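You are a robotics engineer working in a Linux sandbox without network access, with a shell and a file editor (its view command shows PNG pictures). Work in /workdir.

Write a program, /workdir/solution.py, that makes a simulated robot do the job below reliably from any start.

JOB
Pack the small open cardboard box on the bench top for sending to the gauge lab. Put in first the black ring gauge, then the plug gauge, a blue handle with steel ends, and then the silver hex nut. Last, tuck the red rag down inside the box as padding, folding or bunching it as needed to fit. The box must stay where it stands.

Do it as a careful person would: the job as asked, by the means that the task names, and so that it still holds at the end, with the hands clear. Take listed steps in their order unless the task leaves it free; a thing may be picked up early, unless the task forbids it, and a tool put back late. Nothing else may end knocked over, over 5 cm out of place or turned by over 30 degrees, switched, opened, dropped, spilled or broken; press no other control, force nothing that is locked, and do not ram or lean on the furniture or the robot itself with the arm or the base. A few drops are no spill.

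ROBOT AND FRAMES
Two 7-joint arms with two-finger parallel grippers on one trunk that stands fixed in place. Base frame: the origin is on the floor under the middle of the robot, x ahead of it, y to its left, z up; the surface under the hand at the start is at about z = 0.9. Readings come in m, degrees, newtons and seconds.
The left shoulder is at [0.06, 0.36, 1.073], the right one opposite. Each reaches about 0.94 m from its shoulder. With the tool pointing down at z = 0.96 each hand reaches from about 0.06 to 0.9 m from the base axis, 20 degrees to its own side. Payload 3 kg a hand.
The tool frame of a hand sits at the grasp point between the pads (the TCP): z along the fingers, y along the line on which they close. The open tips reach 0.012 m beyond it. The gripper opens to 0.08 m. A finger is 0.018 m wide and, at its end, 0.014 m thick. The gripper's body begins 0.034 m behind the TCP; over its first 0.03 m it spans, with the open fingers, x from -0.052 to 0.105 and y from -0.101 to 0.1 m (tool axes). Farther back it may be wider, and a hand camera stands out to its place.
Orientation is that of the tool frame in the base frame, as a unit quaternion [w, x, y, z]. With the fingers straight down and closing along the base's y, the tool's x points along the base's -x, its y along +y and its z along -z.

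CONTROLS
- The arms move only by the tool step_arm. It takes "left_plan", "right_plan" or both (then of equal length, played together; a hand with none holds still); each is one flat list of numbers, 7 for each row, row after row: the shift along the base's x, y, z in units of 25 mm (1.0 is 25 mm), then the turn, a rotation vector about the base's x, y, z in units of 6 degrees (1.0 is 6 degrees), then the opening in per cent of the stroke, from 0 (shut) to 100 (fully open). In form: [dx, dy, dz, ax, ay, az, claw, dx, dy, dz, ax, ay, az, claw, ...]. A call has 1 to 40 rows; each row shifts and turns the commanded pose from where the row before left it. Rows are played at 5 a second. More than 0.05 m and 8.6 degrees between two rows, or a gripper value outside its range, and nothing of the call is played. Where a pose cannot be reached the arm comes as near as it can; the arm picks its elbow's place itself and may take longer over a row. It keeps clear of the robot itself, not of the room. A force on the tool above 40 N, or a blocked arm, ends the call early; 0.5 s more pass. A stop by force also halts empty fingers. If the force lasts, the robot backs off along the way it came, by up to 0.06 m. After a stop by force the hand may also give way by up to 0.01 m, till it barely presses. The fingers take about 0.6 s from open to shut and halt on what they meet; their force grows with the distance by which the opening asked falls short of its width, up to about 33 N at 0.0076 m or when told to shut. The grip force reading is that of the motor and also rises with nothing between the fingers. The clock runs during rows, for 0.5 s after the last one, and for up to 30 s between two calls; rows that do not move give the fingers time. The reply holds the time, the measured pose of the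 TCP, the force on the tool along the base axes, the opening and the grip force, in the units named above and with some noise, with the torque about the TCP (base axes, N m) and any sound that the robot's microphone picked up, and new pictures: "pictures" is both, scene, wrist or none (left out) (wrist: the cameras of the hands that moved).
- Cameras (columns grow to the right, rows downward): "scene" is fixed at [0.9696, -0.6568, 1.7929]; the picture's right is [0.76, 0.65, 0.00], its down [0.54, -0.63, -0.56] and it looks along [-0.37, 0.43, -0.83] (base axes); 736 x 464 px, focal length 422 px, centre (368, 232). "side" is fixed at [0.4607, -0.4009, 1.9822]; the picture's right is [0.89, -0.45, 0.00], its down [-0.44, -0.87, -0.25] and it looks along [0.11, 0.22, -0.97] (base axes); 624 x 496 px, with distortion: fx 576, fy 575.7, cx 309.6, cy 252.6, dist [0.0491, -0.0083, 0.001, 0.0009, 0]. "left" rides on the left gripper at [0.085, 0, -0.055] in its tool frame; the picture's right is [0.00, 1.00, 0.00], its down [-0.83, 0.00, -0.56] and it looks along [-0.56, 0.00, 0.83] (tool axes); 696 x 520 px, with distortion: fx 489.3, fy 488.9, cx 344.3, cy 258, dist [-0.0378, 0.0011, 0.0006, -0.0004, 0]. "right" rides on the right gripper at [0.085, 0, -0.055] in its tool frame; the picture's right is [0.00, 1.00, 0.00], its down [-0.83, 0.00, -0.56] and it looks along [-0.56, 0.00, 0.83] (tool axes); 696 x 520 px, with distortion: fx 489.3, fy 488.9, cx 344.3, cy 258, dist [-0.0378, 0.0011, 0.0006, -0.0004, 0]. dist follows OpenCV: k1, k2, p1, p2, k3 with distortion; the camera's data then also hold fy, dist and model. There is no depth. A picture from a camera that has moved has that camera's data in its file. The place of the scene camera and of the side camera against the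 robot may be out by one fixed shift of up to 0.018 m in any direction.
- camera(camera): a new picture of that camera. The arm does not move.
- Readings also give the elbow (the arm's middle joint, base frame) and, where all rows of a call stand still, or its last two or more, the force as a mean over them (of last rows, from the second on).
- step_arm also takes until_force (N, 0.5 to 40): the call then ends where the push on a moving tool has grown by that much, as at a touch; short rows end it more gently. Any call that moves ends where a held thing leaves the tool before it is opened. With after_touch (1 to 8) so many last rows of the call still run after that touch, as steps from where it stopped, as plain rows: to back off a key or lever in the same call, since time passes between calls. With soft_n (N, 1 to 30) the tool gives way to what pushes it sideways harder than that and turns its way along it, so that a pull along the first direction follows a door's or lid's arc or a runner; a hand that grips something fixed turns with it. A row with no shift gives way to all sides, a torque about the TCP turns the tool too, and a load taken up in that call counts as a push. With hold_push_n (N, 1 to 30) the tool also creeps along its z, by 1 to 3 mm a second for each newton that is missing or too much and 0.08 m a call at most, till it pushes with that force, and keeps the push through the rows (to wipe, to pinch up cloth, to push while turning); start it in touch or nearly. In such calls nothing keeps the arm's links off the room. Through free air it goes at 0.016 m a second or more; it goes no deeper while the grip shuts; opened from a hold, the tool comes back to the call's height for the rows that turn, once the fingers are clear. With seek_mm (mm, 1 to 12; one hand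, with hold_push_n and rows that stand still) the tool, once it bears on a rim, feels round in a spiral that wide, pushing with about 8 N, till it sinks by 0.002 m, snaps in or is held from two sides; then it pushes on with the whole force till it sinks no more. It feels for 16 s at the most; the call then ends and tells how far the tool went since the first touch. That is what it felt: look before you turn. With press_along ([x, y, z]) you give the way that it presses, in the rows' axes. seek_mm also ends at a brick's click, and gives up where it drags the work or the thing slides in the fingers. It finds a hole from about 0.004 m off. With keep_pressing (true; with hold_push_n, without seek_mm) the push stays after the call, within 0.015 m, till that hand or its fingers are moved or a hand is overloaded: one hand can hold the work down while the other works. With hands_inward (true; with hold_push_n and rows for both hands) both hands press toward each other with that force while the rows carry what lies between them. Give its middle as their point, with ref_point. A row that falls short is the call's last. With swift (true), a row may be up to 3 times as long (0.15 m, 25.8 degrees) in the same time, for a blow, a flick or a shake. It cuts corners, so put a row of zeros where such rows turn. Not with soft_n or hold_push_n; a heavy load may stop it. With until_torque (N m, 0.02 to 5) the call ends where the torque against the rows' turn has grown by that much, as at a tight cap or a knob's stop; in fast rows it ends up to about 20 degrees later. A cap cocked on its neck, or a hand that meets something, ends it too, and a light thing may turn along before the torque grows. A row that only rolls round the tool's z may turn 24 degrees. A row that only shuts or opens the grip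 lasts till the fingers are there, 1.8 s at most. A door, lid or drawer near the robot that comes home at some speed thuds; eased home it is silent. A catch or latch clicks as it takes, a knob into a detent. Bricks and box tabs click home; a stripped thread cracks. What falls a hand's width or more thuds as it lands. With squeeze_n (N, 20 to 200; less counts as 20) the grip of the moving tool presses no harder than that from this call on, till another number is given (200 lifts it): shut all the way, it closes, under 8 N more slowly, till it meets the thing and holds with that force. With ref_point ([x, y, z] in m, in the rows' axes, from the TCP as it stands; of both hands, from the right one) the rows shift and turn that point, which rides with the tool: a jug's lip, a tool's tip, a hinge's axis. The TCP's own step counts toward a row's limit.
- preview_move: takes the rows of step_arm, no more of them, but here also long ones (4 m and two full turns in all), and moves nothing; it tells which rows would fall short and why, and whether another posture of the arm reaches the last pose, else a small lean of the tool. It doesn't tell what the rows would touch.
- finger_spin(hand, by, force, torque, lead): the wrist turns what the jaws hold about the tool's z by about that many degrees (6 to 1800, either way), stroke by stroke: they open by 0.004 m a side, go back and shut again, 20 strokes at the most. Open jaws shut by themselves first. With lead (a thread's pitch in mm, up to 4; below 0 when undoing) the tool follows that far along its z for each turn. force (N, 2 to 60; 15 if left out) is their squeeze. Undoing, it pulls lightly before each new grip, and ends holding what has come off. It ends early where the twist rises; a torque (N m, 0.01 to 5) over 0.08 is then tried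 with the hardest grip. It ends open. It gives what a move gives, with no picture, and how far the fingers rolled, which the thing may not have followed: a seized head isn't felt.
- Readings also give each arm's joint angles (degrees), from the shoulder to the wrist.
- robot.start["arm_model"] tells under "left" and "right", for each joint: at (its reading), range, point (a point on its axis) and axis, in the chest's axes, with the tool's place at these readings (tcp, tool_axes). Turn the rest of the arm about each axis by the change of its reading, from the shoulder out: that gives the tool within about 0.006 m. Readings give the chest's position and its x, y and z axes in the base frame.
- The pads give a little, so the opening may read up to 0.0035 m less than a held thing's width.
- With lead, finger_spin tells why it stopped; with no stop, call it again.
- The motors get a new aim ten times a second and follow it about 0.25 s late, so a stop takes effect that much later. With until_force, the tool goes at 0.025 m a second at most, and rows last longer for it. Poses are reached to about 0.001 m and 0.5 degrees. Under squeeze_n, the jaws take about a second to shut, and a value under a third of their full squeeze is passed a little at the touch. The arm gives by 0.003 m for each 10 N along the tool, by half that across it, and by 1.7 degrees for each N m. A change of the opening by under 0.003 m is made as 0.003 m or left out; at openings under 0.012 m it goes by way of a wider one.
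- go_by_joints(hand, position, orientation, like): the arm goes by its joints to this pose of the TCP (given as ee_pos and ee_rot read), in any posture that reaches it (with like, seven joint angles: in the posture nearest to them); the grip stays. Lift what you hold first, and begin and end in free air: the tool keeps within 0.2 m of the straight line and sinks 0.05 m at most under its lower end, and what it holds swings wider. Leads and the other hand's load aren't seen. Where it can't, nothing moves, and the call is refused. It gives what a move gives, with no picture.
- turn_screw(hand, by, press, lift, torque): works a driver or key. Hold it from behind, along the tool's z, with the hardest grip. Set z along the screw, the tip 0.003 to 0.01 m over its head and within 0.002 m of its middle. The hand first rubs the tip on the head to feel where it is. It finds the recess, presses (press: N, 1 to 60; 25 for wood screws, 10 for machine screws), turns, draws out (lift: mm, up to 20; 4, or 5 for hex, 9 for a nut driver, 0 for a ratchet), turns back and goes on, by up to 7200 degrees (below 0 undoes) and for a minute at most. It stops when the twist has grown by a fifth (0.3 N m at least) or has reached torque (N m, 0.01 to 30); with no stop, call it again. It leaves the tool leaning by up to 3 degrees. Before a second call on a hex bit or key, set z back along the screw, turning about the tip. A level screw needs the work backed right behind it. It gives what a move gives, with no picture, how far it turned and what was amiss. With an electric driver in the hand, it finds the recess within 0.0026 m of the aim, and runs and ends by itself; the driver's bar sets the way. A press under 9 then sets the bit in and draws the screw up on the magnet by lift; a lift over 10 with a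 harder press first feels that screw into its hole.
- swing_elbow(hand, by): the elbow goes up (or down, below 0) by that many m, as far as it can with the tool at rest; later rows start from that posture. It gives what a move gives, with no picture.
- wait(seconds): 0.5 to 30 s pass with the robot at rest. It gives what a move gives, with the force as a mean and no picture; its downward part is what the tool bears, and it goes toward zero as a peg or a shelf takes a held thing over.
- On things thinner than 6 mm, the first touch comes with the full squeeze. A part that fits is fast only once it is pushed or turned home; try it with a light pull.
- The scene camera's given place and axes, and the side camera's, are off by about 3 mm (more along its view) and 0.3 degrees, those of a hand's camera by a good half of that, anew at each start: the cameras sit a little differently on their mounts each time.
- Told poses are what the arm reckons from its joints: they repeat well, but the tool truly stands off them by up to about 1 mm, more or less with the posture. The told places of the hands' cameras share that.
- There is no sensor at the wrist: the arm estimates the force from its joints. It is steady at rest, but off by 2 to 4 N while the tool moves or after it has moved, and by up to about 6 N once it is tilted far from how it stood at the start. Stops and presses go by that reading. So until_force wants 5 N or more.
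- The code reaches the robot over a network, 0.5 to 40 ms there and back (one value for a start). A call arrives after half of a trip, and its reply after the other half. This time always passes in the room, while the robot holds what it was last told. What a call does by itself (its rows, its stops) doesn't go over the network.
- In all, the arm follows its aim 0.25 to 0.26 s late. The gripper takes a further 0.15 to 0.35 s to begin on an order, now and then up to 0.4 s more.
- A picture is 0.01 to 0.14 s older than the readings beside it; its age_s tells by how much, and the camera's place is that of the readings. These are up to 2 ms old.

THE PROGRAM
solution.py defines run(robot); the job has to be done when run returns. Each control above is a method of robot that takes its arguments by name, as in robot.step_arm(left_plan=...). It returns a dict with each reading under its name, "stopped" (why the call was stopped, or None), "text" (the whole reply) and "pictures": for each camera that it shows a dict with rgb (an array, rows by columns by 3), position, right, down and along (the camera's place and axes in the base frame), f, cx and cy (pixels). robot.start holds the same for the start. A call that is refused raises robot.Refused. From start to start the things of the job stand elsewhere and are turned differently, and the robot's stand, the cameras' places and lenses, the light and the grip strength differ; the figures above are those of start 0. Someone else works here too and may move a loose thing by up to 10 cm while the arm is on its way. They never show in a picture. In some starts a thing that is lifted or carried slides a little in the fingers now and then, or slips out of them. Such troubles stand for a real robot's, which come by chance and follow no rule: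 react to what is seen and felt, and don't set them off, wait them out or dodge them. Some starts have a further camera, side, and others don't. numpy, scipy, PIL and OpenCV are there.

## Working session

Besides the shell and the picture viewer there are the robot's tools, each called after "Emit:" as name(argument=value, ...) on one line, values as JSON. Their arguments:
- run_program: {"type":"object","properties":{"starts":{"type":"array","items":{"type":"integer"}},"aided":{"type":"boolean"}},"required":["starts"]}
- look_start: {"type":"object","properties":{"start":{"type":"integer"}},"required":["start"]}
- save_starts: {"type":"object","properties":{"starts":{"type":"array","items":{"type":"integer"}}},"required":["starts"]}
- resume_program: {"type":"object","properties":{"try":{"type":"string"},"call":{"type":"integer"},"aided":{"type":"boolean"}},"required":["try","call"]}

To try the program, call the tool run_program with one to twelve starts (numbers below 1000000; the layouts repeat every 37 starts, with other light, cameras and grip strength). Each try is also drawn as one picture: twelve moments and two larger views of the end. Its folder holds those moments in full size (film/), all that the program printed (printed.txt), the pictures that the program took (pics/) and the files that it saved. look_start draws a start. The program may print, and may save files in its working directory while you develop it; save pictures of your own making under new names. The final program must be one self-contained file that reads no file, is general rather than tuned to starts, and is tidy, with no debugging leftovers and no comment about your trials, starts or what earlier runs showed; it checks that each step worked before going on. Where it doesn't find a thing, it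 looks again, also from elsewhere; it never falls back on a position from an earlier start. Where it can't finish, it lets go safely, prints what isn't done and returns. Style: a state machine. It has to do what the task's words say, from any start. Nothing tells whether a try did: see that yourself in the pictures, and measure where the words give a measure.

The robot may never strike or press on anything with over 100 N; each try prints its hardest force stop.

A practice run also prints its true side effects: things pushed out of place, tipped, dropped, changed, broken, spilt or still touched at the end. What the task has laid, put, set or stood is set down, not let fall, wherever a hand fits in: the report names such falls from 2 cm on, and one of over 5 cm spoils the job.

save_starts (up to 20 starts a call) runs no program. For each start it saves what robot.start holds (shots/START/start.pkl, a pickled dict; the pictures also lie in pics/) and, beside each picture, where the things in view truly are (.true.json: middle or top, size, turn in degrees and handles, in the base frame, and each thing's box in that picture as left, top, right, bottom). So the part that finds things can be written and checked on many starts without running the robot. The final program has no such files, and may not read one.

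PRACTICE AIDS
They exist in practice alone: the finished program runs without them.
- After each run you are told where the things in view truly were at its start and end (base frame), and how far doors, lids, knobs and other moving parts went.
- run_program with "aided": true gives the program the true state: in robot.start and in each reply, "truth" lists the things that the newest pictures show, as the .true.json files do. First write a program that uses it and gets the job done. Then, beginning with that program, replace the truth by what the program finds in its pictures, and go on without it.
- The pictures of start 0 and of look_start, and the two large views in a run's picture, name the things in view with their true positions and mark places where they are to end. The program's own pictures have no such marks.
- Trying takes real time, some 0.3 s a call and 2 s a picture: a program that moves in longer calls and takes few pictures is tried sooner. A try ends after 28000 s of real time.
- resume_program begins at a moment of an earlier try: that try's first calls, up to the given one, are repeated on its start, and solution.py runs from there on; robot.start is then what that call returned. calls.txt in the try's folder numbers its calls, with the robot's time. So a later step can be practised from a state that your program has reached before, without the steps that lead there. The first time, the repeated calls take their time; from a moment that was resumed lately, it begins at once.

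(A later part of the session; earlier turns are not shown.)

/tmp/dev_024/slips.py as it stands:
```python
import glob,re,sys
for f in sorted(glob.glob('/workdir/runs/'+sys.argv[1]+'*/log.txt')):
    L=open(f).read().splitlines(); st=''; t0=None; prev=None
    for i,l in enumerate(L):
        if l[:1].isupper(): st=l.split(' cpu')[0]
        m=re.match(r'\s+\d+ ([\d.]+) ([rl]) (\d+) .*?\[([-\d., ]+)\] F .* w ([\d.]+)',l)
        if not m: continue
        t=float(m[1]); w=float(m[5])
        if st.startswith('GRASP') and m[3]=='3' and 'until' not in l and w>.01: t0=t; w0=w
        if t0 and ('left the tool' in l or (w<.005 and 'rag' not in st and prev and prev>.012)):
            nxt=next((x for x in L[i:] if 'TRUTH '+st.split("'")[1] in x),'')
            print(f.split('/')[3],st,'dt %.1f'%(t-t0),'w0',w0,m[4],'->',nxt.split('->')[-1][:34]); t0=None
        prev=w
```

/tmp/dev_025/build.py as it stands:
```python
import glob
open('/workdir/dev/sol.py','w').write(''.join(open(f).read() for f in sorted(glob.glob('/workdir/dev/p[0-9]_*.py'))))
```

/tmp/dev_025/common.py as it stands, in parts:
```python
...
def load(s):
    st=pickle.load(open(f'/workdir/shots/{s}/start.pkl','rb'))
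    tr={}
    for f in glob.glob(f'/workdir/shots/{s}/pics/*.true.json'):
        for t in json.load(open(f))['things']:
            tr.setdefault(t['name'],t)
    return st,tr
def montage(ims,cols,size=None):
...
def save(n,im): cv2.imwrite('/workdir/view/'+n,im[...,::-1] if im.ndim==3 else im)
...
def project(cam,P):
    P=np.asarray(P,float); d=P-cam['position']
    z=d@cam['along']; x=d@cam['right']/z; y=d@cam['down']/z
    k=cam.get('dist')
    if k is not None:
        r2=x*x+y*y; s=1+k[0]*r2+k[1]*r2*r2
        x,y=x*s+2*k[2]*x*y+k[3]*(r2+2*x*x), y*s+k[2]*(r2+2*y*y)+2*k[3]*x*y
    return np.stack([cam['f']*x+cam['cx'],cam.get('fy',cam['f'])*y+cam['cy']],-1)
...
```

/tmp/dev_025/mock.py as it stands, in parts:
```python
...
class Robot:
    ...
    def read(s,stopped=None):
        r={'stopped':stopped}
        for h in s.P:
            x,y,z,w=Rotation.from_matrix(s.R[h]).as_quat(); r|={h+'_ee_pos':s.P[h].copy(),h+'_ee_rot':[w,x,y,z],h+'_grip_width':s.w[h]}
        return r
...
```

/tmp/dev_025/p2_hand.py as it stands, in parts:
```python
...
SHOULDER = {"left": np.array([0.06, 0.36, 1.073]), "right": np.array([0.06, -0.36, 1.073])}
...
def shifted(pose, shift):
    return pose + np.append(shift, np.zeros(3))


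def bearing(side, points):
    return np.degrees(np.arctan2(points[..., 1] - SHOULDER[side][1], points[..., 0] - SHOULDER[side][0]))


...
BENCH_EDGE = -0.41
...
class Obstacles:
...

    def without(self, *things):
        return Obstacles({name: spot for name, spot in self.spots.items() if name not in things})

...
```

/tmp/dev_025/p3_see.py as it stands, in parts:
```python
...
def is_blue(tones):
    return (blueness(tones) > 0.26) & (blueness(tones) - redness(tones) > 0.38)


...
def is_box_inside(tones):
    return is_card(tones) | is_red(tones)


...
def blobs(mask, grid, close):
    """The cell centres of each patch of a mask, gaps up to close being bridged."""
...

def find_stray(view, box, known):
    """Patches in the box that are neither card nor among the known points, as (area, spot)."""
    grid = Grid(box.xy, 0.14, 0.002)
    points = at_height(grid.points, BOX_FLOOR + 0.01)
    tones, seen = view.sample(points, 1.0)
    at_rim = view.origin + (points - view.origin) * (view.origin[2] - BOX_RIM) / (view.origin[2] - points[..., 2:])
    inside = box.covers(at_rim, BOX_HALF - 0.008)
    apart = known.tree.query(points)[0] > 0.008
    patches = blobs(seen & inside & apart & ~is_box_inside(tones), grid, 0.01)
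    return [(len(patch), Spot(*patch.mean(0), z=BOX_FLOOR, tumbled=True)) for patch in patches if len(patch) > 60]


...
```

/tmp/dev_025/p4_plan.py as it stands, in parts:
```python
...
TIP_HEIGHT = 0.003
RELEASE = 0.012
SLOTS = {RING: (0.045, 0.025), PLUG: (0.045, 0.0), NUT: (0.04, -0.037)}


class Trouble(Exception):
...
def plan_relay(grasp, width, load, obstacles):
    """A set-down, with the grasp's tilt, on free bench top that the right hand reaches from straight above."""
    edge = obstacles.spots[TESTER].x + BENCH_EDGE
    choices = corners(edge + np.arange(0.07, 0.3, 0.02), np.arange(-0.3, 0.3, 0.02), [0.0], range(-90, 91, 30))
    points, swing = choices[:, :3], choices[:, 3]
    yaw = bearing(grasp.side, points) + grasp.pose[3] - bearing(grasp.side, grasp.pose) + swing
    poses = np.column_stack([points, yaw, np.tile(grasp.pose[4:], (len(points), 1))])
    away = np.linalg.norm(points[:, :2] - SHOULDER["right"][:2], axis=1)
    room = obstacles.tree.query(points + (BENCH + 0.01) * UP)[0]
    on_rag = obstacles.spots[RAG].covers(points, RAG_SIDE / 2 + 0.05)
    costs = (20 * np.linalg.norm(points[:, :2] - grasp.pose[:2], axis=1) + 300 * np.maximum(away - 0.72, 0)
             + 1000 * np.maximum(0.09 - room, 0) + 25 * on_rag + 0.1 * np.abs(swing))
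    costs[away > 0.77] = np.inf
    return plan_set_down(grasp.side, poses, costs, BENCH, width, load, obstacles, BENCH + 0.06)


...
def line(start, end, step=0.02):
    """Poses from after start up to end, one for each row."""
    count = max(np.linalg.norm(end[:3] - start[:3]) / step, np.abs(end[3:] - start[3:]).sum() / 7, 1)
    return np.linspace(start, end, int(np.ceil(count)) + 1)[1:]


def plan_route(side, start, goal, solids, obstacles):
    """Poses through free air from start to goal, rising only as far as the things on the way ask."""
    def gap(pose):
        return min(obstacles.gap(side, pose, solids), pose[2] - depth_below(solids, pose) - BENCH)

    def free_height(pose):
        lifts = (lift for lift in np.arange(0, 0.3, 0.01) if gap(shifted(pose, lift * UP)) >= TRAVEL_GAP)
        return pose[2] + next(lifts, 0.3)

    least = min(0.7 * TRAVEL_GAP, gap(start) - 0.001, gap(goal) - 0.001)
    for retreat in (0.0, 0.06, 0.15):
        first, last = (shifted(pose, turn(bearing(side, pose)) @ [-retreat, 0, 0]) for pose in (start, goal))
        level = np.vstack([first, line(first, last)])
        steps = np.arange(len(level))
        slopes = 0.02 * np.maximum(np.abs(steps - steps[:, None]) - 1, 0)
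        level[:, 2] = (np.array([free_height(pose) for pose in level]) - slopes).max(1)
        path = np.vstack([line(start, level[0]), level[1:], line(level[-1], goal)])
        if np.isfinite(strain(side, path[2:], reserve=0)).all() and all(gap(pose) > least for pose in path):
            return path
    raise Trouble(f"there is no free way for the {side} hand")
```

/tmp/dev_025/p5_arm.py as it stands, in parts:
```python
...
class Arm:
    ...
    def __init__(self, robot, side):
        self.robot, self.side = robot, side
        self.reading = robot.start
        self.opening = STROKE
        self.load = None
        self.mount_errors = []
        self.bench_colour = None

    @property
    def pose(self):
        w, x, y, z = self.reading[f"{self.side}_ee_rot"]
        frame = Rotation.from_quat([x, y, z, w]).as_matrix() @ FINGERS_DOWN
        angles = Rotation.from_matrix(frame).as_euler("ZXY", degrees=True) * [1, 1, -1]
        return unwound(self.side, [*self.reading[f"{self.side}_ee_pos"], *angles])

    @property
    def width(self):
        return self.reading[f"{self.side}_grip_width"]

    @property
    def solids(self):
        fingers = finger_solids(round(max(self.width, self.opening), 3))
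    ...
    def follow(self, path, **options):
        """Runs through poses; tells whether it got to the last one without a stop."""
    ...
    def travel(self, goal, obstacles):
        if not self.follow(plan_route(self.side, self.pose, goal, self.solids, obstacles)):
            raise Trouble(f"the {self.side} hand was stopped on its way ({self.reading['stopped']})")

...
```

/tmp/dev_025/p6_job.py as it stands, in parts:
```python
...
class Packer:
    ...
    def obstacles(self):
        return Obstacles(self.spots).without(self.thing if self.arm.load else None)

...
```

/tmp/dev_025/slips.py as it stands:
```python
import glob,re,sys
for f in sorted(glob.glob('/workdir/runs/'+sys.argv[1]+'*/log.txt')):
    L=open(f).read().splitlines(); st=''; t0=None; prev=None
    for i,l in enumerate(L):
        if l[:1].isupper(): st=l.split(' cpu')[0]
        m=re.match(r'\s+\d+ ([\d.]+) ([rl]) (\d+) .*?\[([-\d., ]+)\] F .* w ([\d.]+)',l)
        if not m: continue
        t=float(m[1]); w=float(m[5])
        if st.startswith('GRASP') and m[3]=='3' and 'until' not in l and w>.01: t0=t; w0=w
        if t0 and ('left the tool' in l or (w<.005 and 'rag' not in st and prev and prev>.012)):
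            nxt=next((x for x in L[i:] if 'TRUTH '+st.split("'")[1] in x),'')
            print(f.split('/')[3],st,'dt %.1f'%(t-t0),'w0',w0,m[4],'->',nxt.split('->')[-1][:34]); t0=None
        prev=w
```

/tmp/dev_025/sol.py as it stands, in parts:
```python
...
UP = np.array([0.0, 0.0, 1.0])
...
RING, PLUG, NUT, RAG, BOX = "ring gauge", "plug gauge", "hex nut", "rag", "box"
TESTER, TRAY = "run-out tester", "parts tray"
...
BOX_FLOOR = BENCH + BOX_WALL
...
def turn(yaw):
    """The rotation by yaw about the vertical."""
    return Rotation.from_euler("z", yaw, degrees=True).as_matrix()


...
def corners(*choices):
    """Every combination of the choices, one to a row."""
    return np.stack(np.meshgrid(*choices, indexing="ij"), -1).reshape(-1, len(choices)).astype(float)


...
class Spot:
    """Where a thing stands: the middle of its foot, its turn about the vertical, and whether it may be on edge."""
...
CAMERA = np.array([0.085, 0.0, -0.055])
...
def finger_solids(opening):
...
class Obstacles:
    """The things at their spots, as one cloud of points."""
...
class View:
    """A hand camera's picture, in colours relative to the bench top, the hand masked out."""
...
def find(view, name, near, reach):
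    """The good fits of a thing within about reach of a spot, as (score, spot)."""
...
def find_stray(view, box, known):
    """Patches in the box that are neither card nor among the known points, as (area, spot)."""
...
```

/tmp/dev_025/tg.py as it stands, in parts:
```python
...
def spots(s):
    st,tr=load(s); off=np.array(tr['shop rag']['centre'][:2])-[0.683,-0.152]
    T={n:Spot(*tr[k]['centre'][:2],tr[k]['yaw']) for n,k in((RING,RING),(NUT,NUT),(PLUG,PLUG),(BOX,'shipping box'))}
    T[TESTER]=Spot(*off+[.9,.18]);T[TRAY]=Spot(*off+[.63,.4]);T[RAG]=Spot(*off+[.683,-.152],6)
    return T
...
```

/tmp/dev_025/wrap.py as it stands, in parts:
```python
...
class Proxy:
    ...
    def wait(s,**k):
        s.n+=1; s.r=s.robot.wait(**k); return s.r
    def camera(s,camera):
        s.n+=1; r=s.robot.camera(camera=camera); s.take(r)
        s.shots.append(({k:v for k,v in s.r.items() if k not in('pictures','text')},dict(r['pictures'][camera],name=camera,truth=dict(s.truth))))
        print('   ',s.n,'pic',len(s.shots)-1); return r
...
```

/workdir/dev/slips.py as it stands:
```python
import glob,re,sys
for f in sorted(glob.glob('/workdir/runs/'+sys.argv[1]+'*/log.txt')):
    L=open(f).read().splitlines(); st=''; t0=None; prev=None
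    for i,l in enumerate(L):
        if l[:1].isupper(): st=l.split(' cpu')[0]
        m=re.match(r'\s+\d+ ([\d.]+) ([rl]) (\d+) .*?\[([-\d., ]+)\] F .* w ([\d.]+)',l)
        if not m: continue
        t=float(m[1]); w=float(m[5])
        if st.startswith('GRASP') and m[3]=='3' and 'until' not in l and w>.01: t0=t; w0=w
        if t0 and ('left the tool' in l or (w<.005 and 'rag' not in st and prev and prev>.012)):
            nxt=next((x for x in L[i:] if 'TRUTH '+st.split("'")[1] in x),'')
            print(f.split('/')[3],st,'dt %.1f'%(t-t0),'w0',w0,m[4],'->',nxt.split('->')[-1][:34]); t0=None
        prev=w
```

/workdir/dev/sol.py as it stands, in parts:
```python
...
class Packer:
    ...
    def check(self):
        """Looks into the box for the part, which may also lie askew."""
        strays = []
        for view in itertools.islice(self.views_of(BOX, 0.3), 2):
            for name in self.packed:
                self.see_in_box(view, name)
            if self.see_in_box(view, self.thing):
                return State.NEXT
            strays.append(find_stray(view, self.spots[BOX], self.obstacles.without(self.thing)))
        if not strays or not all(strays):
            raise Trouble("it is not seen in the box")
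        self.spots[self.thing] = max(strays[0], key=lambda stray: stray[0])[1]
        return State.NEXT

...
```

View /workdir/view/a.png

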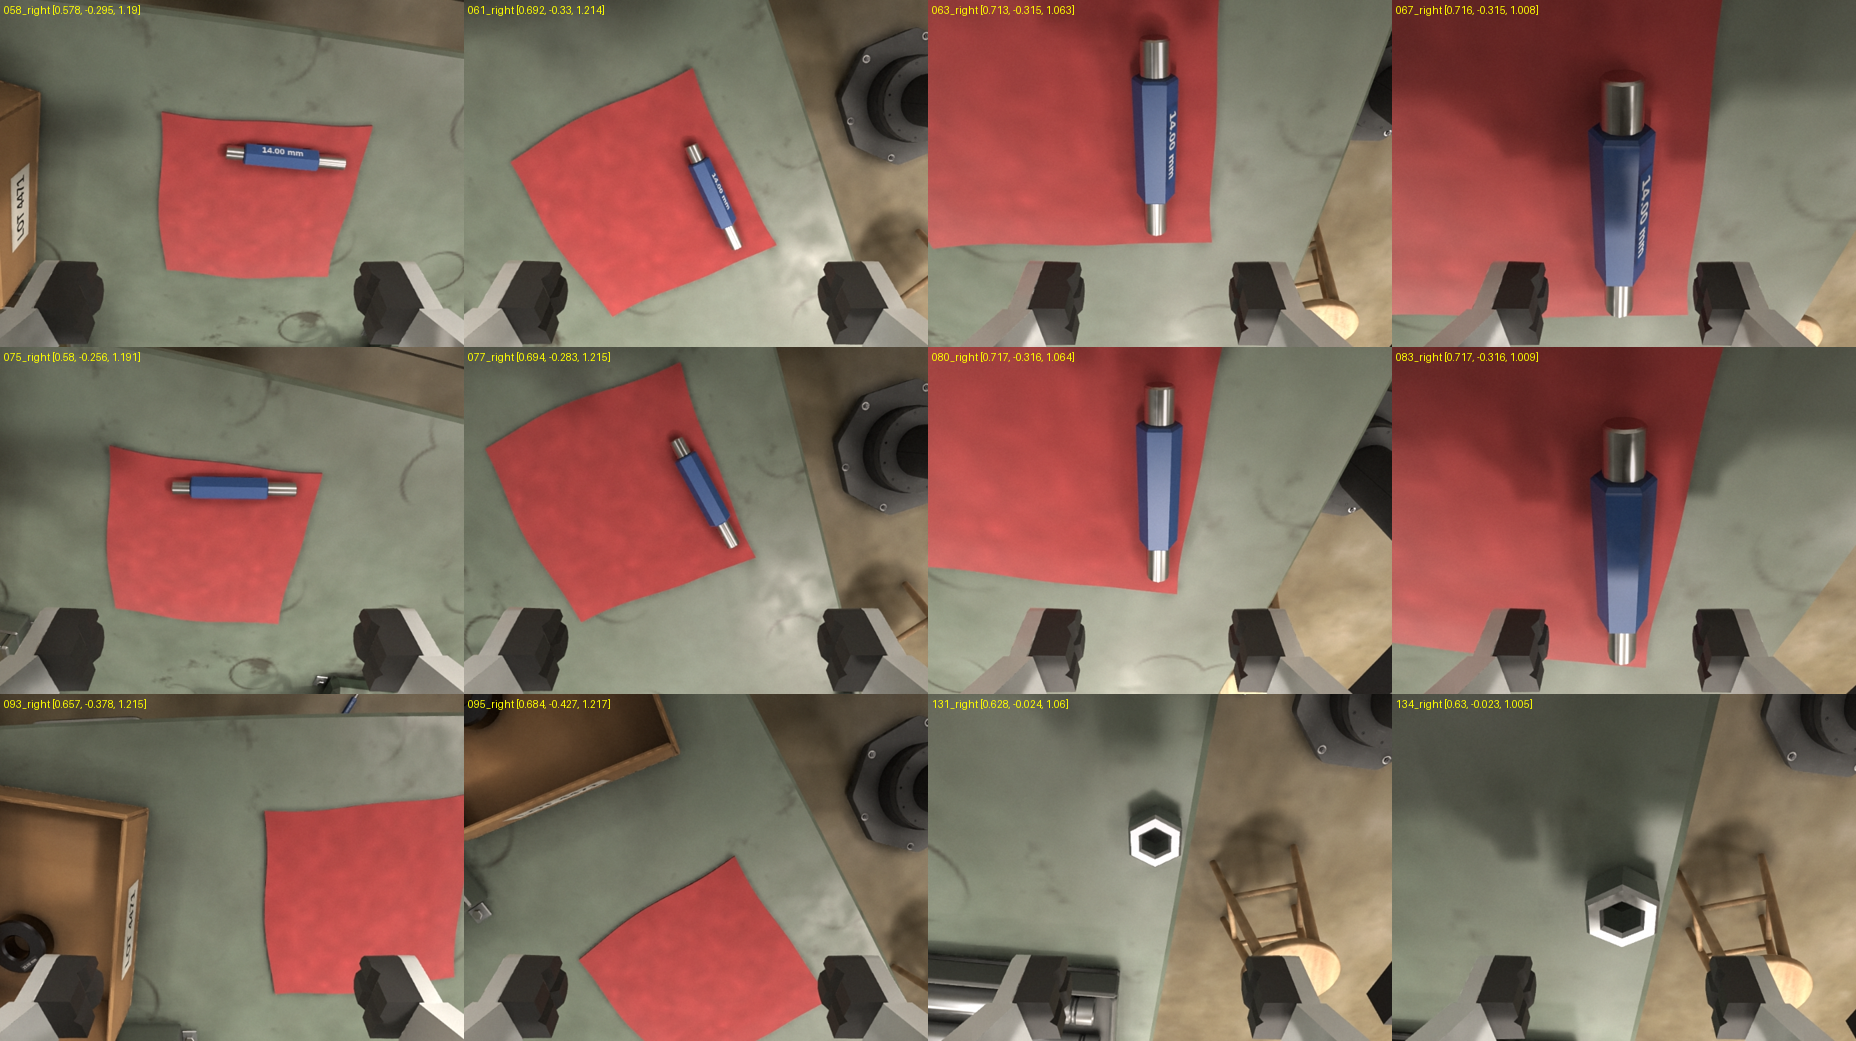

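```bash
cd /workdir; cat > solution.py <<'E'
def run(robot):
    print(robot.start['text'][:900])
    for i in range(4):
        r=robot.camera(camera='scene')
        print(r['time_s'] if 'time_s' in r else '',[(t['name'],t['centre'],t.get('yaw'),t.get('tilt')) for t in r.get('truth') or [] if 'plug' in t['name']])
        if i==0: robot.camera(camera='right')
        robot.wait(seconds=0.5)
E
```

```text
(no output)
```

Emit:
resume_program(try="025_start22", call=69, aided=true)

```text
start 22: the program ran to its end; ended at 181 s after 9 calls; force stops 0; side effects: plug gauge on the floor; picture: runs/026_start22/film.png
truly, at the start (base frame, m): ring gauge middle [0.843, -0.058, 0.91], turned -120.0 degrees; shipping box middle [0.773, -0.553, 0.935], turned 169.0 degrees; plug gauge middle [0.702, 0.111, 0.91], turned 70.0 degrees; hex nut middle [0.621, 0.062, 0.907], turned -24.0 degrees; shop rag middle [0.782, -0.252, 0.901], its own corners [[0.67, -0.163, 0.901], [0.692, -0.359, 0.901], [0.889, -0.338, 0.901], [0.867, -0.142, 0.901]], 100% lying open; shaft middle [0.732, 0.216, 0.915], turned -91.0 degrees; shaft middle [0.728, 0.273, 0.915], turned -90.0 degrees; parts tray middle [0.73, 0.3, 0.912], turned -90.0 degrees
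truly, at the end (base frame, m): ring gauge middle [0.81, -0.595, 0.914], turned 124.0 degrees; shipping box middle [0.773, -0.553, 0.935], turned 169.0 degrees; plug gauge middle [0.42, 0.034, 0.01], turned -33.0 degrees; hex nut middle [0.621, 0.062, 0.907], turned -24.0 degrees; shop rag middle [0.781, -0.244, 0.901], its own corners [[0.673, -0.149, 0.901], [0.685, -0.346, 0.901], [0.883, -0.335, 0.901], [0.87, -0.138, 0.901]], 100% lying open; wipes drawer middle [0.796, -0.55, 0.764], slid to -0.0 (shut 0.0, open 0.368); run-out tester crank middle [1.0, -0.079, 0.98], turned to 0.0 degrees (shut 0.0, open 360.0); shaft middle [0.73, 0.383, 0.915], turned -90.0 degrees; shaft middle [0.729, 0.327, 0.915], turned -90.0 degrees; pen middle [0.817, -0.8, 0.905], turned -90.0 degrees; parts tray middle [0.73, 0.3, 0.912], turned -90.0 degrees; shaft middle [0.728, 0.273, 0.915], turned -90.0 degrees
truly, parts that move: run-out tester crank turns from 0 (shut) to 360 (open) degrees: 0 at the start, 0 to 0 on the way, 0 at the end; run-out tester front roller turns from 0 (shut) to 360 (open) degrees: 0 at the start, 0 to 0 on the way, 0 at the end; run-out tester dial plunger slides from 0 (shut) to 6 (open) mm: -0 at the start, -0 to -0 on the way, -0 at the end; run-out tester rear roller turns from 0 (shut) to 360 (open) degrees: 0 at the start, 0 to 0 on the way, 0 at the end; wipes drawer slides from 0 (shut) to 368 (open) mm: -0 at the start, -0 to -0 on the way, -0 at the end; crack tester clamp lever turns from 0 (shut) to 60 (open) degrees: 0 at the start, 0 to 0 on the way, 0 at the end; crack tester sprung tail contact slides from 0 (shut) to 7 (open) mm: 0 at the start, 0 to 0 on the way, 0 at the end
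time_s: 176.7
left_ee_pos: [0.4508, 0.4492, 1.2193]
left_ee_rot: [-0.004, -0.003, 1.0, 0.001]
left_ft_force: [-0.4, 0.2, -1.0]
left_torque: [-0.05, -0.1, 0.28]
left_grip_width: 0.08
left_gripper_force: 0.0
left_joint angles: [10.6, -30.0, -17.9, 124.9, -9.0, 84.4, -3.7]
left_elbow: [-0.0241, 0.4019, 1.3861]
right_ee_pos: [0.7126, -0.3797, 1.0067]
right_ee_rot: [0.041, 0.709, -0.703, -0.046]
right_ft_force: [0.6, -1.9, -1.1]
right_torque: [0.18, 0.19, 0.07]
right_grip_width: 0.0
right_gripper_force: 23.9
right_joint angles: [-13.7, 26.4, 14.4, 91.0, -6.4, 70.7, -88.4]
right_elbow: [0.271, -0.3899, 1.3212]
right joints allow a turn about the tool's z of: [220.0, -130.0]
chest position: [-0.0001, 0.0, 1.0731]
chest axes: [[1.0, 0.0, 0.0], [0.0, 1.0, -0.0002], [0.0, 0.0002, 1.0]]
stopped in row 9 (right hand): the held thing left the tool; the commanded pose is now the measured one
 [('plug gauge', [0.512, -0.205, 0.533], 177.0, 39)]
 [('plug gauge', [0.42, 0.034, 0.01], -33.0, 0)]
 [('plug gauge', [0.42, 0.034, 0.01], -33.0, 0)]
 [('plug gauge', [0.42, 0.034, 0.01], -33.0, 0)]
```

```bash
cd /workdir/dev; ls ../runs | tr '\n' ' '; echo; python slips.py 0 2>&1 | cut -c1-170
```

```text
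002_start0 003_start0 004_start15 004_start16 004_start18 004_start2 004_start4 004_start5 004_start6 004_start8 005_start0 006_start0 007_start1 007_start2 007_start3 007_start4 008_start1 008_start2 008_start4 008_start5 009_start7 010_start16 010_start2 010_start6 010_start8 013_start39 013_start45 014_start10 014_start11 014_start12 014_start13 014_start14 014_start15 014_start17 014_start18 014_start19 014_start9 015_start15 016_start15 017_start15 018_start15 019_start15 020_start11 020_start148 020_start149 020_start151 020_start152 020_start153 021_start148 021_start153 022_start153 023_start11 024_start113 024_start116 024_start117 024_start119 024_start123 024_start124 024_start125 024_start127 024_start128 024_start129 025_start20 025_start21 025_start22 025_start23 025_start24 025_start25 025_start26 025_start27 025_start28 025_start29 026_start22 
008_start4 CARRY ['hex nut'] dt 3.4 w0 0.0302 0.5983, -0.1975, 0.9661 ->  [0.595, -0.166, 0.907] 66.0 0  
008_start5 GRASP ['plug gauge'] dt 1.5 w0 0.021 0.6581, 0.0218, 0.9505 ->  [0.679, 0.046, 0.91] -31.0 120  
010_start2 DRAG ['plug gauge'] dt 36.5 w0 0.0587 0.8252, -0.082, 0.9914 ->  [0.916, -0.042, 0.91] -52.0 60  
010_start8 GRASP ['ring gauge'] dt 1.6 w0 0.0584 0.6805, -0.003, 0.9501 ->  [0.725, -0.514, 1.01] -9.0 14  
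013_start39 NUDGE ['plug gauge'] dt 28.2 w0 0.0587 0.8677, -0.1393, 0.9921 ->  [0.894, -0.047, 0.91] -90.0 0  
014_start11 CARRY ['ring gauge'] dt 3.4 w0 0.0585 0.6412, -0.1792, 0.967 ->  [0.63, -0.129, 0.91] -85.0 0  
014_start17 CARRY ['ring gauge'] dt 5.7 w0 0.058 0.6758, -0.3102, 1.0139 ->  [0.685, -0.289, 0.911] 158.0 2  
014_start17 CARRY ['plug gauge'] dt 5.6 w0 0.0205 0.7301, -0.116, 0.9645 ->  [0.729, -0.07, 0.91] -4.0 120  
014_start18 GRASP ['plug gauge'] dt 1.5 w0 0.0209 0.7546, 0.0717, 0.9504 ->  [0.77, 0.049, 0.91] 48.0 180  
014_start18 CARRY ['plug gauge'] dt 5.8 w0 0.0207 0.669, 0.0197, 0.9505 ->  [0.64, 0.047, 0.91] 50.0 0  
014_start19 GRASP ['ring gauge'] dt 1.5 w0 0.0585 0.74, 0.0795, 0.9511 ->  [0.742, 0.079, 0.91] -121.0 0  
020_start149 CARRY ['ring gauge'] dt 3.8 w0 0.0581 0.7413, -0.0535, 0.9452 ->  [0.778, -0.015, 0.91] -117.0 0  
020_start149 CARRY ['hex nut'] dt 5.8 w0 0.0299 0.7343, -0.2791, 0.9861 ->  [0.73, -0.225, 0.909] 5.0 1  
020_start153 CARRY ['ring gauge'] dt 3.4 w0 0.0586 0.7882, 0.0533, 0.9665 ->  [0.844, 0.066, 0.91] 170.0 0  
020_start153 GRASP ['ring gauge'] dt 1.3 w0 0.0586 0.6792, -0.0016, 0.9495 ->  [0.76, -0.632, 1.01] 162.0 15  
020_start153 CARRY ['hex nut'] dt 8.1 w0 0.03 0.7443, -0.4773, 1.0124 ->  [0.772, -0.44, 0.916] 112.0 90  
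021_start153 CARRY ['ring gauge'] dt 3.0 w0 0.0583 0.8218, 0.073, 0.9677 ->  [0.871, 0.093, 0.91] 177.0 0  
021_start153 CARRY ['ring gauge'] dt 2.8 w0 0.0583 0.8093, 0.0679, 0.9599 ->  [0.856, 0.091, 0.91] 179.0 0  
023_start11 CARRY ['ring gauge'] dt 3.4 w0 0.0614 0.6722, -0.0219, 0.9745 ->  [0.695, 0.07, 0.91] -104.0 0  
023_start11 GRASP ['ring gauge'] dt 1.4 w0 0.0585 0.6959, 0.0689, 0.9496 ->  [0.69, -0.547, 1.01] -122.0 15  
023_start11 CARRY ['plug gauge'] dt 5.9 w0 0.0207 0.7142, -0.1898, 0.975 ->  [0.867, -0.175, 0.911] -105.0 180
023_start11 CARRY ['plug gauge'] dt 4.9 w0 0.0207 0.7145, -0.1653, 0.9656 ->  [0.706, -0.109, 0.911] -13.0 116 
024_start113 NUDGE ['plug gauge'] dt 28.4 w0 0.0587 0.8661, -0.1421, 0.9923 ->  [0.894, -0.047, 0.91] -90.0 0  
024_start116 CARRY ['ring gauge'] dt 3.6 w0 0.0582 0.7807, 0.052, 0.9665 ->  [0.82, 0.072, 0.91] -178.0 0  
024_start116 GRASP ['ring gauge'] dt 1.5 w0 0.0588 0.8134, 0.0689, 0.9509 ->  [0.817, 0.079, 0.91] -178.0 0  
024_start116 CARRY ['hex nut'] dt 5.0 w0 0.0298 0.7008, -0.1853, 0.9728 ->  [0.697, -0.149, 0.908] -159.0 3  
024_start117 CARRY ['ring gauge'] dt 4.2 w0 0.0581 0.6577, 0.1003, 0.9406 ->  [0.665, 0.103, 0.91] 101.0 0  
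024_start117 CARRY ['plug gauge'] dt 2.7 w0 0.0211 0.8149, 0.0846, 0.9465 ->  [0.866, 0.055, 0.91] 150.0 60  
024_start119 CARRY ['ring gauge'] dt 3.9 w0 0.0583 0.6788, -0.0004, 0.9434 ->  [0.683, 0.004, 0.91] -7.0 0  
024_start119 CARRY ['ring gauge'] dt 6.1 w0 0.0583 0.6582, -0.3197, 0.9975 ->  [0.656, -0.299, 0.91] -113.0 0  
024_start119 CARRY ['hex nut'] dt 2.2 w0 0.03 0.6399, 0.1295, 0.9502 ->  [0.642, 0.129, 0.907] -58.0 0  
024_start123 GRASP ['plug gauge'] dt 1.5 w0 0.0205 0.6919, -0.0397, 0.9501 ->  [0.733, -0.082, 0.91] -140.0 2  
024_start123 GRASP ['hex nut'] dt 1.3 w0 0.0299 0.6942, -0.021, 0.9483 ->  [0.697, -0.022, 0.907] 106.0 0  
024_start124 CARRY ['plug gauge'] dt 1.8 w0 0.0206 0.7847, 0.0533, 0.9506 ->  [0.702, -0.017, 0.91] -54.0 120  
024_start127 GRASP ['ring gauge'] dt 1.6 w0 0.0581 0.8679, -0.05, 0.9392 ->  [0.896, -0.04, 0.91] 16.0 0  
024_start127 CARRY ['plug gauge'] dt 5.0 w0 0.0208 0.6827, -0.1241, 0.971 ->  [0.709, -0.097, 0.911] -87.0 120 
```

```bash
cd /workdir; cp dev/sol.py solution.py; cat runs/025_start22/pics/126_right.json; cat dev/common.py; cat dev/tq.py
```

```text
{"position": [0.6505, -0.5189, 1.1709], "right": [0.2576, 0.9663, 0.0025], "down": [0.844, -0.2263, 0.4862], "along": [0.4703, -0.1231, -0.8739], "f": 489.3, "cx": 344.3, "cy": 258.0, "fy": 488.9, "dist": [-0.0378, 0.0011, 0.0006, -0.0004, 0], "model": "radial", "age_s": 0.044}import pickle, json, glob, numpy as np, cv2
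def load(s):
    st=pickle.load(open(f'/workdir/shots/{s}/start.pkl','rb'))
    tr={}
    for f in glob.glob(f'/workdir/shots/{s}/pics/*.true.json'):
        for t in json.load(open(f))['things']:
            tr.setdefault(t['name'],t)
    return st,tr
def montage(ims,cols,size=None):
    if size is None: size=(max(i.shape[1] for i in ims),max(i.shape[0] for i in ims))
    out=[]
    for i in ims:
        if i.ndim==2: i=np.dstack([i]*3)
        s=min(size[0]/i.shape[1],size[1]/i.shape[0])
        j=cv2.resize(i,(int(i.shape[1]*s),int(i.shape[0]*s)),interpolation=cv2.INTER_AREA if s<1 else cv2.INTER_CUBIC)
        c=np.zeros((size[1],size[0],3),np.uint8); c[:j.shape[0],:j.shape[1]]=j; out.append(c)
    while len(out)%cols: out.append(np.zeros_like(out[0]))
    return np.vstack([np.hstack(out[i:i+cols]) for i in range(0,len(out),cols)])
def save(n,im): cv2.imwrite('/workdir/view/'+n,im[...,::-1] if im.ndim==3 else im)
from scipy.spatial.transform import Rotation as Rot
def project(cam,P):
    P=np.asarray(P,float); d=P-cam['position']
    z=d@cam['along']; x=d@cam['right']/z; y=d@cam['down']/z
    k=cam.get('dist')
    if k is not None:
        r2=x*x+y*y; s=1+k[0]*r2+k[1]*r2*r2
        x,y=x*s+2*k[2]*x*y+k[3]*(r2+2*x*x), y*s+k[2]*(r2+2*y*y)+2*k[3]*x*y
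    return np.stack([cam['f']*x+cam['cx'],cam.get('fy',cam['f'])*y+cam['cy']],-1)
def pose(r,h):
    q=r[h+'_ee_rot']; return np.array(r[h+'_ee_pos']),Rot.from_quat([q[1],q[2],q[3],q[0]]).as_matrix()
def ray(cam,uv):
    K=np.array([[cam['f'],0,cam['cx']],[0,cam.get('fy',cam['f']),cam['cy']],[0,0,1]])
    x,y=cv2.undistortPoints(np.array([[uv]],float),K,np.array(cam.get('dist',np.zeros(5)),float))[0,0]
    d=x*cam['right']+y*cam['down']+cam['along']; return d/np.linalg.norm(d)
def tri(obs):
    A=np.zeros((3,3));b=np.zeros(3)
    for c,uv in obs:
        d=ray(c,uv); M=np.eye(3)-np.outer(d,d); A+=M; b+=M@c['position']
    p=np.linalg.solve(A,b); return p.round(4),[round(float(np.linalg.norm(project(c,p)-uv)),1) for c,uv in obs]
def ortho(cam,c,z,half,cell,yaw=0,grid=0.01):
    u=np.arange(-half,half,cell); U,V=np.meshgrid(u,u); a=np.radians(yaw)
    P=np.stack([c[0]+U*np.cos(a)-V*np.sin(a),c[1]+U*np.sin(a)+V*np.cos(a),np.full_like(U,z)],-1)
    m=project(cam,P).astype(np.float32); im=cv2.remap(cam['rgb'],m[...,0],m[...,1],cv2.INTER_CUBIC)
    im=(255*(im/255.)**0.75).astype(np.uint8)
    if grid:
        for g in np.arange(-round(half/grid),round(half/grid)+1)*grid:
            for h in np.arange(-round(half/grid),round(half/grid)+1)*grid:
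                cv2.circle(im,(int(round((g+half)/cell)),int(round((h+half)/cell))),1,(255,255,0) if abs(g*h)>1e-9 else (255,0,0),-1)
    return im
import build, sys
from common import *
from sol import *
def shots(run):
    L=pickle.load(open(run+'/shots.pkl','rb')); col={}; err={}; out=[]
    for r,p in L:
        h=p['name']; P,R=pose(r,h); w=r[h+'_grip_width']
        if h not in err: err[h]=mount_error(p,P,R)
        v=View(p,[x.vertices@R.T+P for x in finger_solids(round(w,3))],col.get(h),R@err[h]); col.setdefault(h,v.bench_colour); v.truth=p['truth']; v.P=P; v.R=R; v.w=w; out.append(v)
    return out
if __name__=='__main__':
  E=[]
  for run in sorted(glob.glob('/workdir/runs/'+sys.argv[1]+'*/shots.pkl')):
    run=run[:-10]
    for i,v in enumerate(shots(run)):
        t=v.truth.get(PLUG)
        if not t or t['foot_top_z'][0]>0.906 or t['centre'][2]>0.916: continue
        c=Spot(*t['centre'][:2],t['yaw'],t['foot_top_z'][0])
        for sc,sp in find_plug(v,c,0.03):
            e=(c.to_own(sp.foot)*1e3)[:2]; va=np.degrees(np.arctan2(np.linalg.norm(v.origin[:2]-c.xy),v.origin[2]-c.z)); dy=wrap(sp.yaw-c.yaw,180)
            E.append([sc,*e,dy,va])
            if '007_start1' not in run and '007_start2' not in run and (abs(e[0]+4.5)>4.5 or abs(e[1])>3.5 or abs(dy)>3 or sc<.55): print(run[-11:],i,'%.2f'%sc,e.round(1),'%.1f'%dy,'view %.0f d%.2f'%(va,np.linalg.norm(v.origin-c.foot)))
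  E=np.array(E); print(len(E),np.median(E,0).round(2),E.std(0).round(2))
```

```bash
cd /workdir/dev; cat > tstray.py <<'E'
from common import *
from sol import *
from PIL import Image
def view_from_file(f,col=None):
    j=json.load(open(f+'.json')); j['rgb']=np.array(Image.open(f+'.png').convert('RGB'))
    # tool frame from the camera's axes
    A=np.array([j['right'],j['down'],j['along']]).T; B=np.array([[0,1,0],[-.83,0,-.56],[-.56,0,.83]]).T
    R=A@np.linalg.inv(B); P=np.array(j['position'])-R@CAMERA
    return View(j,[x.vertices@R.T+P for x in finger_solids(0.08)],col),j
if __name__=='__main__':
    d='/workdir/runs/025_start22/pics/'
    col=view_from_file(d+'004_right')[0].bench_colour
    ims=[]
    for n in ('126_right','128_right'):
        v,j=view_from_file(d+n,col)
        box=max(find(v,BOX,Spot(.773,-.553),.05),key=lambda f:f[0])[1]
        ring=find(v,RING,replace(box,z=BOX_FLOOR),.13); print(box,ring)
        print('plug',find(v,PLUG,replace(box,z=BOX_FLOOR),.13))
        known=Obstacles({BOX:box,RING:ring[0][1]})
        st=find_stray(v,box,known); print(st)
        im=j['rgb'].copy()
        for a,s in st: cv2.circle(im,tuple(int(x) for x in v.project(s.foot+0.01*UP)),14,(255,255,0),1)
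        ims.append(im)
    save('a.png',montage(ims,2))
E
python tstray.py
```

```text
Spot(x=np.float64(0.773), y=np.float64(-0.553), yaw=np.float64(169.6), z=0.9, tumbled=False) [(np.float64(0.610824747772814), Spot(x=np.float64(0.8095), y=np.float64(-0.5935000000000001), yaw=np.float64(0.0), z=0.904, tumbled=False))]
plug []
[(201, Spot(x=np.float64(0.8029999999999999), y=np.float64(-0.5905820895522382), yaw=0.0, z=0.904, tumbled=True))]
Spot(x=np.float64(0.7722), y=np.float64(-0.5544), yaw=np.float64(169.6), z=0.9, tumbled=False) [(np.float64(0.6240839228228907), Spot(x=np.float64(0.8097), y=np.float64(-0.5949000000000001), yaw=np.float64(0.0), z=0.904, tumbled=False))]
plug []
[(215, Spot(x=np.float64(0.8048604651162787), y=np.float64(-0.596893023255814), yaw=0.0, z=0.904, tumbled=True))]
```

View /workdir/view/a.png

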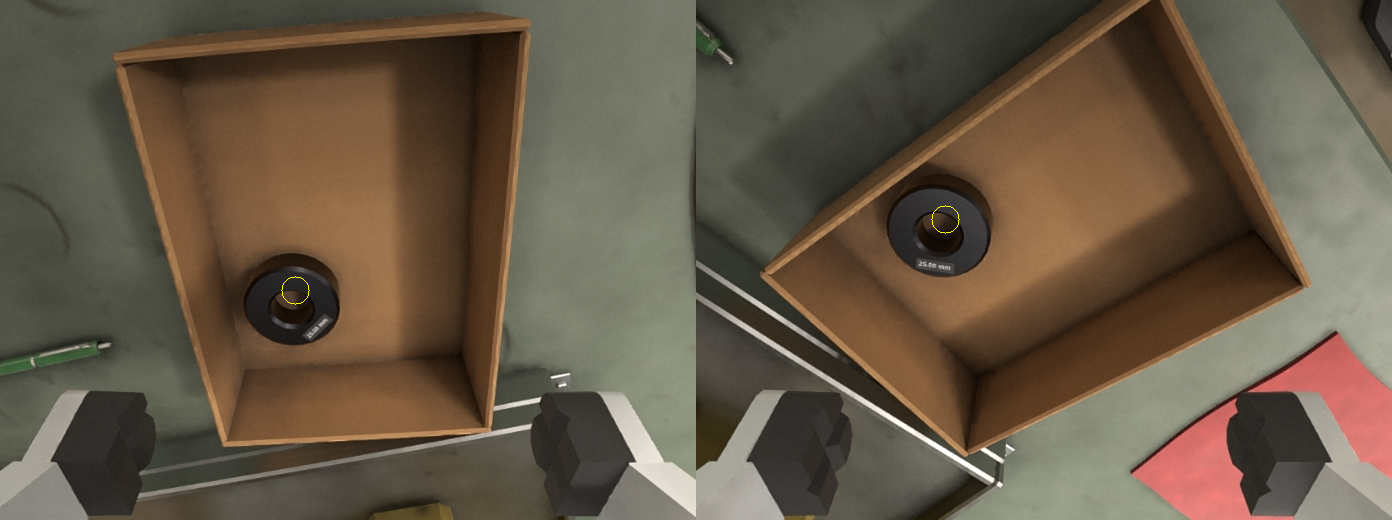

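```bash
cd /workdir/dev; python - <<'E'
def sub(f,a,b):
    s=open(f).read(); assert s.count(a)==1,(f,a,s.count(a)); open(f,'w').write(s.replace(a,b))
sub('p3_see.py','''def find_stray(view, box, known):
    """Patches in the box that are neither card nor among the known points, as (area, spot)."""
''','''def find_stray(view, name, box, known):
    """Patches in the box that may be a part lying askew and are not among the known points, as (area, spot)."""
''')
sub('p3_see.py','''    apart = known.tree.query(points)[0] > 0.008
    patches = blobs(seen & inside & apart & ~is_box_inside(tones), grid, 0.01)
''','''    apart = known.tree.query(points - 0.005 * UP)[0] > 0.009
    coloured = is_blue(tones) if name == PLUG else ~is_box_inside(tones)
    patches = blobs(seen & inside & apart & coloured, grid, 0.01)
''')
sub('p6_job.py','''find_stray(view, self.spots[BOX], self.obstacles.without(self.thing))''','''find_stray(view, self.thing, self.spots[BOX], self.obstacles.without(self.thing))''')
sub('p4_plan.py','''def plan_route(side, start, goal, solids, obstacles):
    """Poses through free air from start to goal, rising only as far as the things on the way ask."""
''','''def low_and_inland(side, path, edge):
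    """The path with its middle low and away from the bench's edge, so that a part that slips stays on the bench."""
    steps = np.arange(len(path))
    reach = np.sqrt(np.maximum(EASY_REACH ** 2 - (path[:, 1] - SHOULDER[side][1]) ** 2, 0))
    lane = np.minimum(edge + LANE, SHOULDER[side][0] + reach)
    path = path.copy()
    path[:, 0] += np.clip(lane - path[:, 0], 0, 0.02 * np.minimum(steps, steps[::-1]))
    path[1:-1, 2] = path[:, 2].min()
    return path


def plan_route(side, start, goal, solids, obstacles, loaded):
    """Poses through free air from start to goal, rising only as far as the things on the way ask."""
''')
sub('p4_plan.py','''    for retreat in (0.0, 0.06, 0.15):
        first, last = (shifted(pose, turn(bearing(side, pose)) @ [-retreat, 0, 0]) for pose in (start, goal))
        level = np.vstack([first, line(first, last)])
        steps''','''    levels = []
    for retreat in (0.0, 0.06, 0.15):
        first, last = (shifted(pose, turn(bearing(side, pose)) @ [-retreat, 0, 0]) for pose in (start, goal))
        levels.append(np.vstack([first, line(first, last)]))
    if loaded:
        levels.insert(0, low_and_inland(side, levels[0], obstacles.edge))
    for level in levels:
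        steps''')
sub('p4_plan.py','''    edge = obstacles.spots[TESTER].x + BENCH_EDGE
    choices = corners(edge + np.arange(0.07, 0.3, 0.02), np.arange(-0.3, 0.3, 0.02), [0.0], range(-90, 91, 30))
''','''    choices = corners(obstacles.edge + np.arange(0.07, 0.3, 0.02), np.arange(-0.3, 0.3, 0.02), [0.0],
                      range(-90, 91, 30))
''')
sub('p4_plan.py','''    costs[away > 0.77] = np.inf''','''    costs[away > EASY_REACH] = np.inf''')
sub('p4_plan.py','''RELEASE = 0.012
''','''RELEASE = 0.012
EASY_REACH = 0.77
LANE = 0.2
''')
sub('p2_hand.py','''    def without(self, *things):''','''    @property
    def edge(self):
        """The x of the bench's edge."""
        return self.spots[TESTER].x + BENCH_EDGE

    def without(self, *things):''')
sub('p5_arm.py','''        if not self.follow(plan_route(self.side, self.pose, goal, self.solids, obstacles)):''','''        if not self.follow(plan_route(self.side, self.pose, goal, self.solids, obstacles, self.load is not None)):''')
E
python build.py; cat mock.py; awk 'length>120' sol.py
```

```text
"""kinematic mock: python mock.py first last [v]"""
import os; os.environ['OMP_NUM_THREADS']=os.environ['OPENBLAS_NUM_THREADS']='1'
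import sys, io, contextlib, time, traceback, sol
from sol import *
def free(T,name,s,margin):
    off=T[TESTER].xy-[.9,.18]; p=s.xy-off
    if p[0]<.51 or (p[0]>.85 and .06<p[1]<.3) or (p[0]>.82 and p[1]<-.34) or T[TRAY].covers(s.foot,(.1,.125)): return False
    if name!=BOX and BOX in T and T[BOX].covers(s.foot,BOX_HALF): return False
    return Obstacles(T).without(name).tree.query(s.to_base(SHAPES[name]))[0].min()>margin
def reach(s): return min(np.linalg.norm(s.xy-SHOULDER[h][:2]) for h in SHOULDER)
def layout(rng):
    off=np.array([rng.choice([0,.05,.1]),rng.choice([0,-.05,-.1])])
    T={TESTER:Spot(*off+[.9,.18]),TRAY:Spot(*off+[.63,.4]),RAG:Spot(*off+[.683,-.152],96.5)}
    while BOX not in T:
        s=Spot(*off+rng.normal([.65,-.45],.05),rng.uniform(0,360))
        if free(T,BOX,s,.008) and (s.to_base(SHAPES[BOX])[:,0]-off[0]).min()>.49 and not T[RAG].covers(s.to_base(SHAPES[BOX]),.1).any(): T[BOX]=s
    for n in PARTS:
        while n not in T:
            s=Spot(*off+[rng.uniform(.52,.87),rng.uniform(-.18,.33)],rng.uniform(0,360))
            if reach(s)<.925 and free(T,n,s,.012) and not T[RAG].covers(s.to_base(SHAPES[n]),.1).any(): T[n]=s
    return T
class Robot:
    class Refused(Exception): pass
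    def __init__(s,seed):
        s.rng=np.random.default_rng(seed); s.T=layout(s.rng); s.T0=dict(s.T); s.log=[]; s.held=None; s.order=[]; s.n=0
        s.P={'left':np.array([.648,.184,1.189]),'right':np.array([.582,-.34,1.203])}; s.R={h:FINGERS_DOWN.copy() for h in s.P}; s.w={h:.0801 for h in s.P}
        s.start=s.read(); s.move=s.rng.choice(ORDER) if s.rng.random()<.6 else None; s.slips=s.rng.integers(0,3); s.low={}
    def read(s,stopped=None):
        r={'stopped':stopped}
        for h in s.P:
            x,y,z,w=Rotation.from_matrix(s.R[h]).as_quat(); r|={h+'_ee_pos':s.P[h].copy(),h+'_ee_rot':[w,x,y,z],h+'_grip_width':s.w[h]}
        return r
    def pose(s,h): return np.r_[s.P[h],Rotation.from_matrix(s.R[h]@FINGERS_DOWN).as_euler('ZXY',degrees=True)*[1,1,-1]]
    def drop(s,h,scatter):
        n,loc,ax=s.held; s.held=None
        for i in range(200):
            p=s.P[h]+s.R[h]@loc+s.rng.normal(0,scatter+1e-9,3); a=s.R[h]@ax; yaw=np.degrees(np.arctan2(a[1],a[0]))+s.rng.normal(0,scatter*800)
            inbox=s.T[BOX].covers(p,BOX_HALF); sp=Spot(*p[:2],yaw,BOX_FLOOR if inbox else BENCH)
            if not scatter or inbox or n==RAG or (free(s.T,n,sp,.002) and reach(sp)<.93): break
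            scatter*=1.02
        s.T[n]=sp
        if inbox: s.order.append(n)
    def step_arm(s,until_force=None,hold_push_n=None,**k):
        s.n+=1; (key,rows),=k.items(); h=key[:-5]; rows=np.reshape(rows,(-1,7)); assert 1<=len(rows)<=40
        o=Obstacles(s.T)
        for r in rows:
            if np.linalg.norm(r[:3])*.025>.05 or np.linalg.norm(r[3:6])*6>8.6 or not 0<=r[6]<=100: s.log.append('REFUSED'); raise s.Refused('row')
        for r in rows:
            old=s.P[h],s.R[h]; s.P[h]=s.P[h]+r[:3]*.025; s.R[h]=Rotation.from_rotvec(r[3:6]*6,degrees=True).as_matrix()@s.R[h]
            p=s.pose(h); op=r[6]*.0008
            if not np.isfinite(strain(h,p,-.7)): s.log.append('REACH %s %s'%(STATE[0],p.round(3).tolist())); s.P[h],s.R[h]=old; return s.read()
            if s.held and op>s.w[h]+.003: s.drop(h,0)
            if not s.held:
                if op==0 and s.w[h]>.03:
                    for n in ORDER:
                        if n in s.T and np.linalg.norm(s.T[n].foot+UP*.012-s.P[h])<{PLUG:.035,RAG:.08}.get(n,.012):
                            sp=s.T.pop(n); s.held=(n,s.R[h].T@(sp.foot+UP*.01-s.P[h])*[1,0,1]*(n!=RAG),np.array([-1.,0,0])); s.w[h]=WIDTH.get(n,.0035)-.001; o=Obstacles(s.T); break
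                if not s.held: s.w[h]=op
            if s.move and s.move==STATE[1] and s.move in s.T and np.linalg.norm(s.P[h]-s.T[s.move].foot)<s.rng.uniform(.07,.12):
                n=s.move; s.move=None
                for i in range(50):
                    a=s.rng.uniform(0,7); t=Spot(*s.T[n].xy+s.rng.uniform(.03,.1)*np.array([np.cos(a),np.sin(a)]),s.T[n].yaw+s.rng.normal(0,20))
                    if reach(t)<.925 and (free(s.T,n,t,.005) if n!=RAG else not t.covers(o.points,.1).any() and t.x-s.T[TESTER].x>-.31): s.T[n]=t; o=Obstacles(s.T); break
            if s.held and s.held[0]!=RAG and s.slips and s.P[h][2]>.94 and STATE[0]=='carry' and s.rng.random()<.02: s.slips-=1; s.drop(h,.02); s.w[h]=0
            if STATE[0]=='nudge' and until_force and abs(r[2])<.02:
                pl=s.T[PLUG]; own=pl.to_own(s.P[h])
                if abs(own[0])<.075:
                    e=np.sign(own[0])*.055; a=pl.to_base([e,0,0])+r[:3]*.025; b=pl.to_base([-e,0,0]); d=(a-b)/np.linalg.norm(a-b); s.T[PLUG]=Spot(*(a-d*.055)[:2],np.degrees(np.arctan2(d[1],d[0])))
            elif o.gap(h,p,BODY+finger_solids(round(s.w[h],3)))<-.002 and STATE[0] not in('nudge',):
                s.log.append('HIT %s %s %s'%(STATE[0],STATE[1],'creep' if until_force else 'FAST')); s.P[h],s.R[h]=old; return s.read('force')
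        return s.read()
STATE=[None,None]
def look(arm):
    R=arm.robot; F=R.R[arm.side]
    v=View.__new__(View); v.origin=R.P[arm.side]+F@CAMERA; v.axes=np.array([[0,1,0],[-.83,0,-.56],[-.56,0,.83]])@F.T; v.camera=dict(f=489,cx=344,cy=258); v.R=R; v.T=dict(R.T); return v
def fake_find(v,name,near,rch):
    s=v.T.get(name)
    if s is None or np.abs(s.xy-near.xy).max()>rch+(.05 if name==RAG else 0): return []
    u=v.project(s.foot); m=60 if name in(BOX,TESTER,TRAY) else 25
    if not(m<u[0]<696-m and m<u[1]<520-m): return []
    if name==PLUG and s.z==BOX_FLOOR and near.z==BENCH and False: return []
    g=v.R.rng; return [(1-np.linalg.norm(u-[344,258])/1000,Spot(*s.xy+g.normal(0,.001,2),s.yaw+g.normal(0,.4),near.z))]
Arm.look=look; sol.find=fake_find; sol.shows_box=lambda v,b:True; sol.find_stray=lambda *a:[]
sol.rag_change=lambda a,b,r:a.T[RAG].distance(b.T[RAG])*5; sol.rag_on_rim=lambda v,b:RIM[:0]
SEQ=[]
for st in State:
    n=st.name.lower()
    if hasattr(Packer,n):
        def mk(n,f):
            def g(self): STATE[:]=n,self.thing; SEQ.append(n[:3]); return f(self)
            return g
        setattr(Packer,n,mk(n,getattr(Packer,n)))
if __name__=='__main__':
  for seed in (range(int(sys.argv[1]),int(sys.argv[2])) if len(sys.argv)>2 else map(int,sys.argv[1].split(','))):
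    R=Robot(seed); out=io.StringIO(); SEQ.clear(); t=time.time()
    with contextlib.redirect_stdout(out):
        try: run(R)
        except Exception: print('CRASH',traceback.format_exc()[-400:])
    L=out.getvalue().splitlines(); ok=R.order==list(ORDER) and not any('not packed' in l for l in L)
    odd=sorted({l for l in L if not any(k in l for k in('no longer','not between','not under'))}|set(R.log))
    print(seed,'ok' if ok else 'FAIL',len(SEQ),'t%.0f'%(time.time()-t),odd or '',flush=True)
    if len(sys.argv)==2: print(' '.join(SEQ)); print(L); print({n:(round(s.x,3),round(s.y,3),round(s.yaw)) for n,s in R.T.items()})
```

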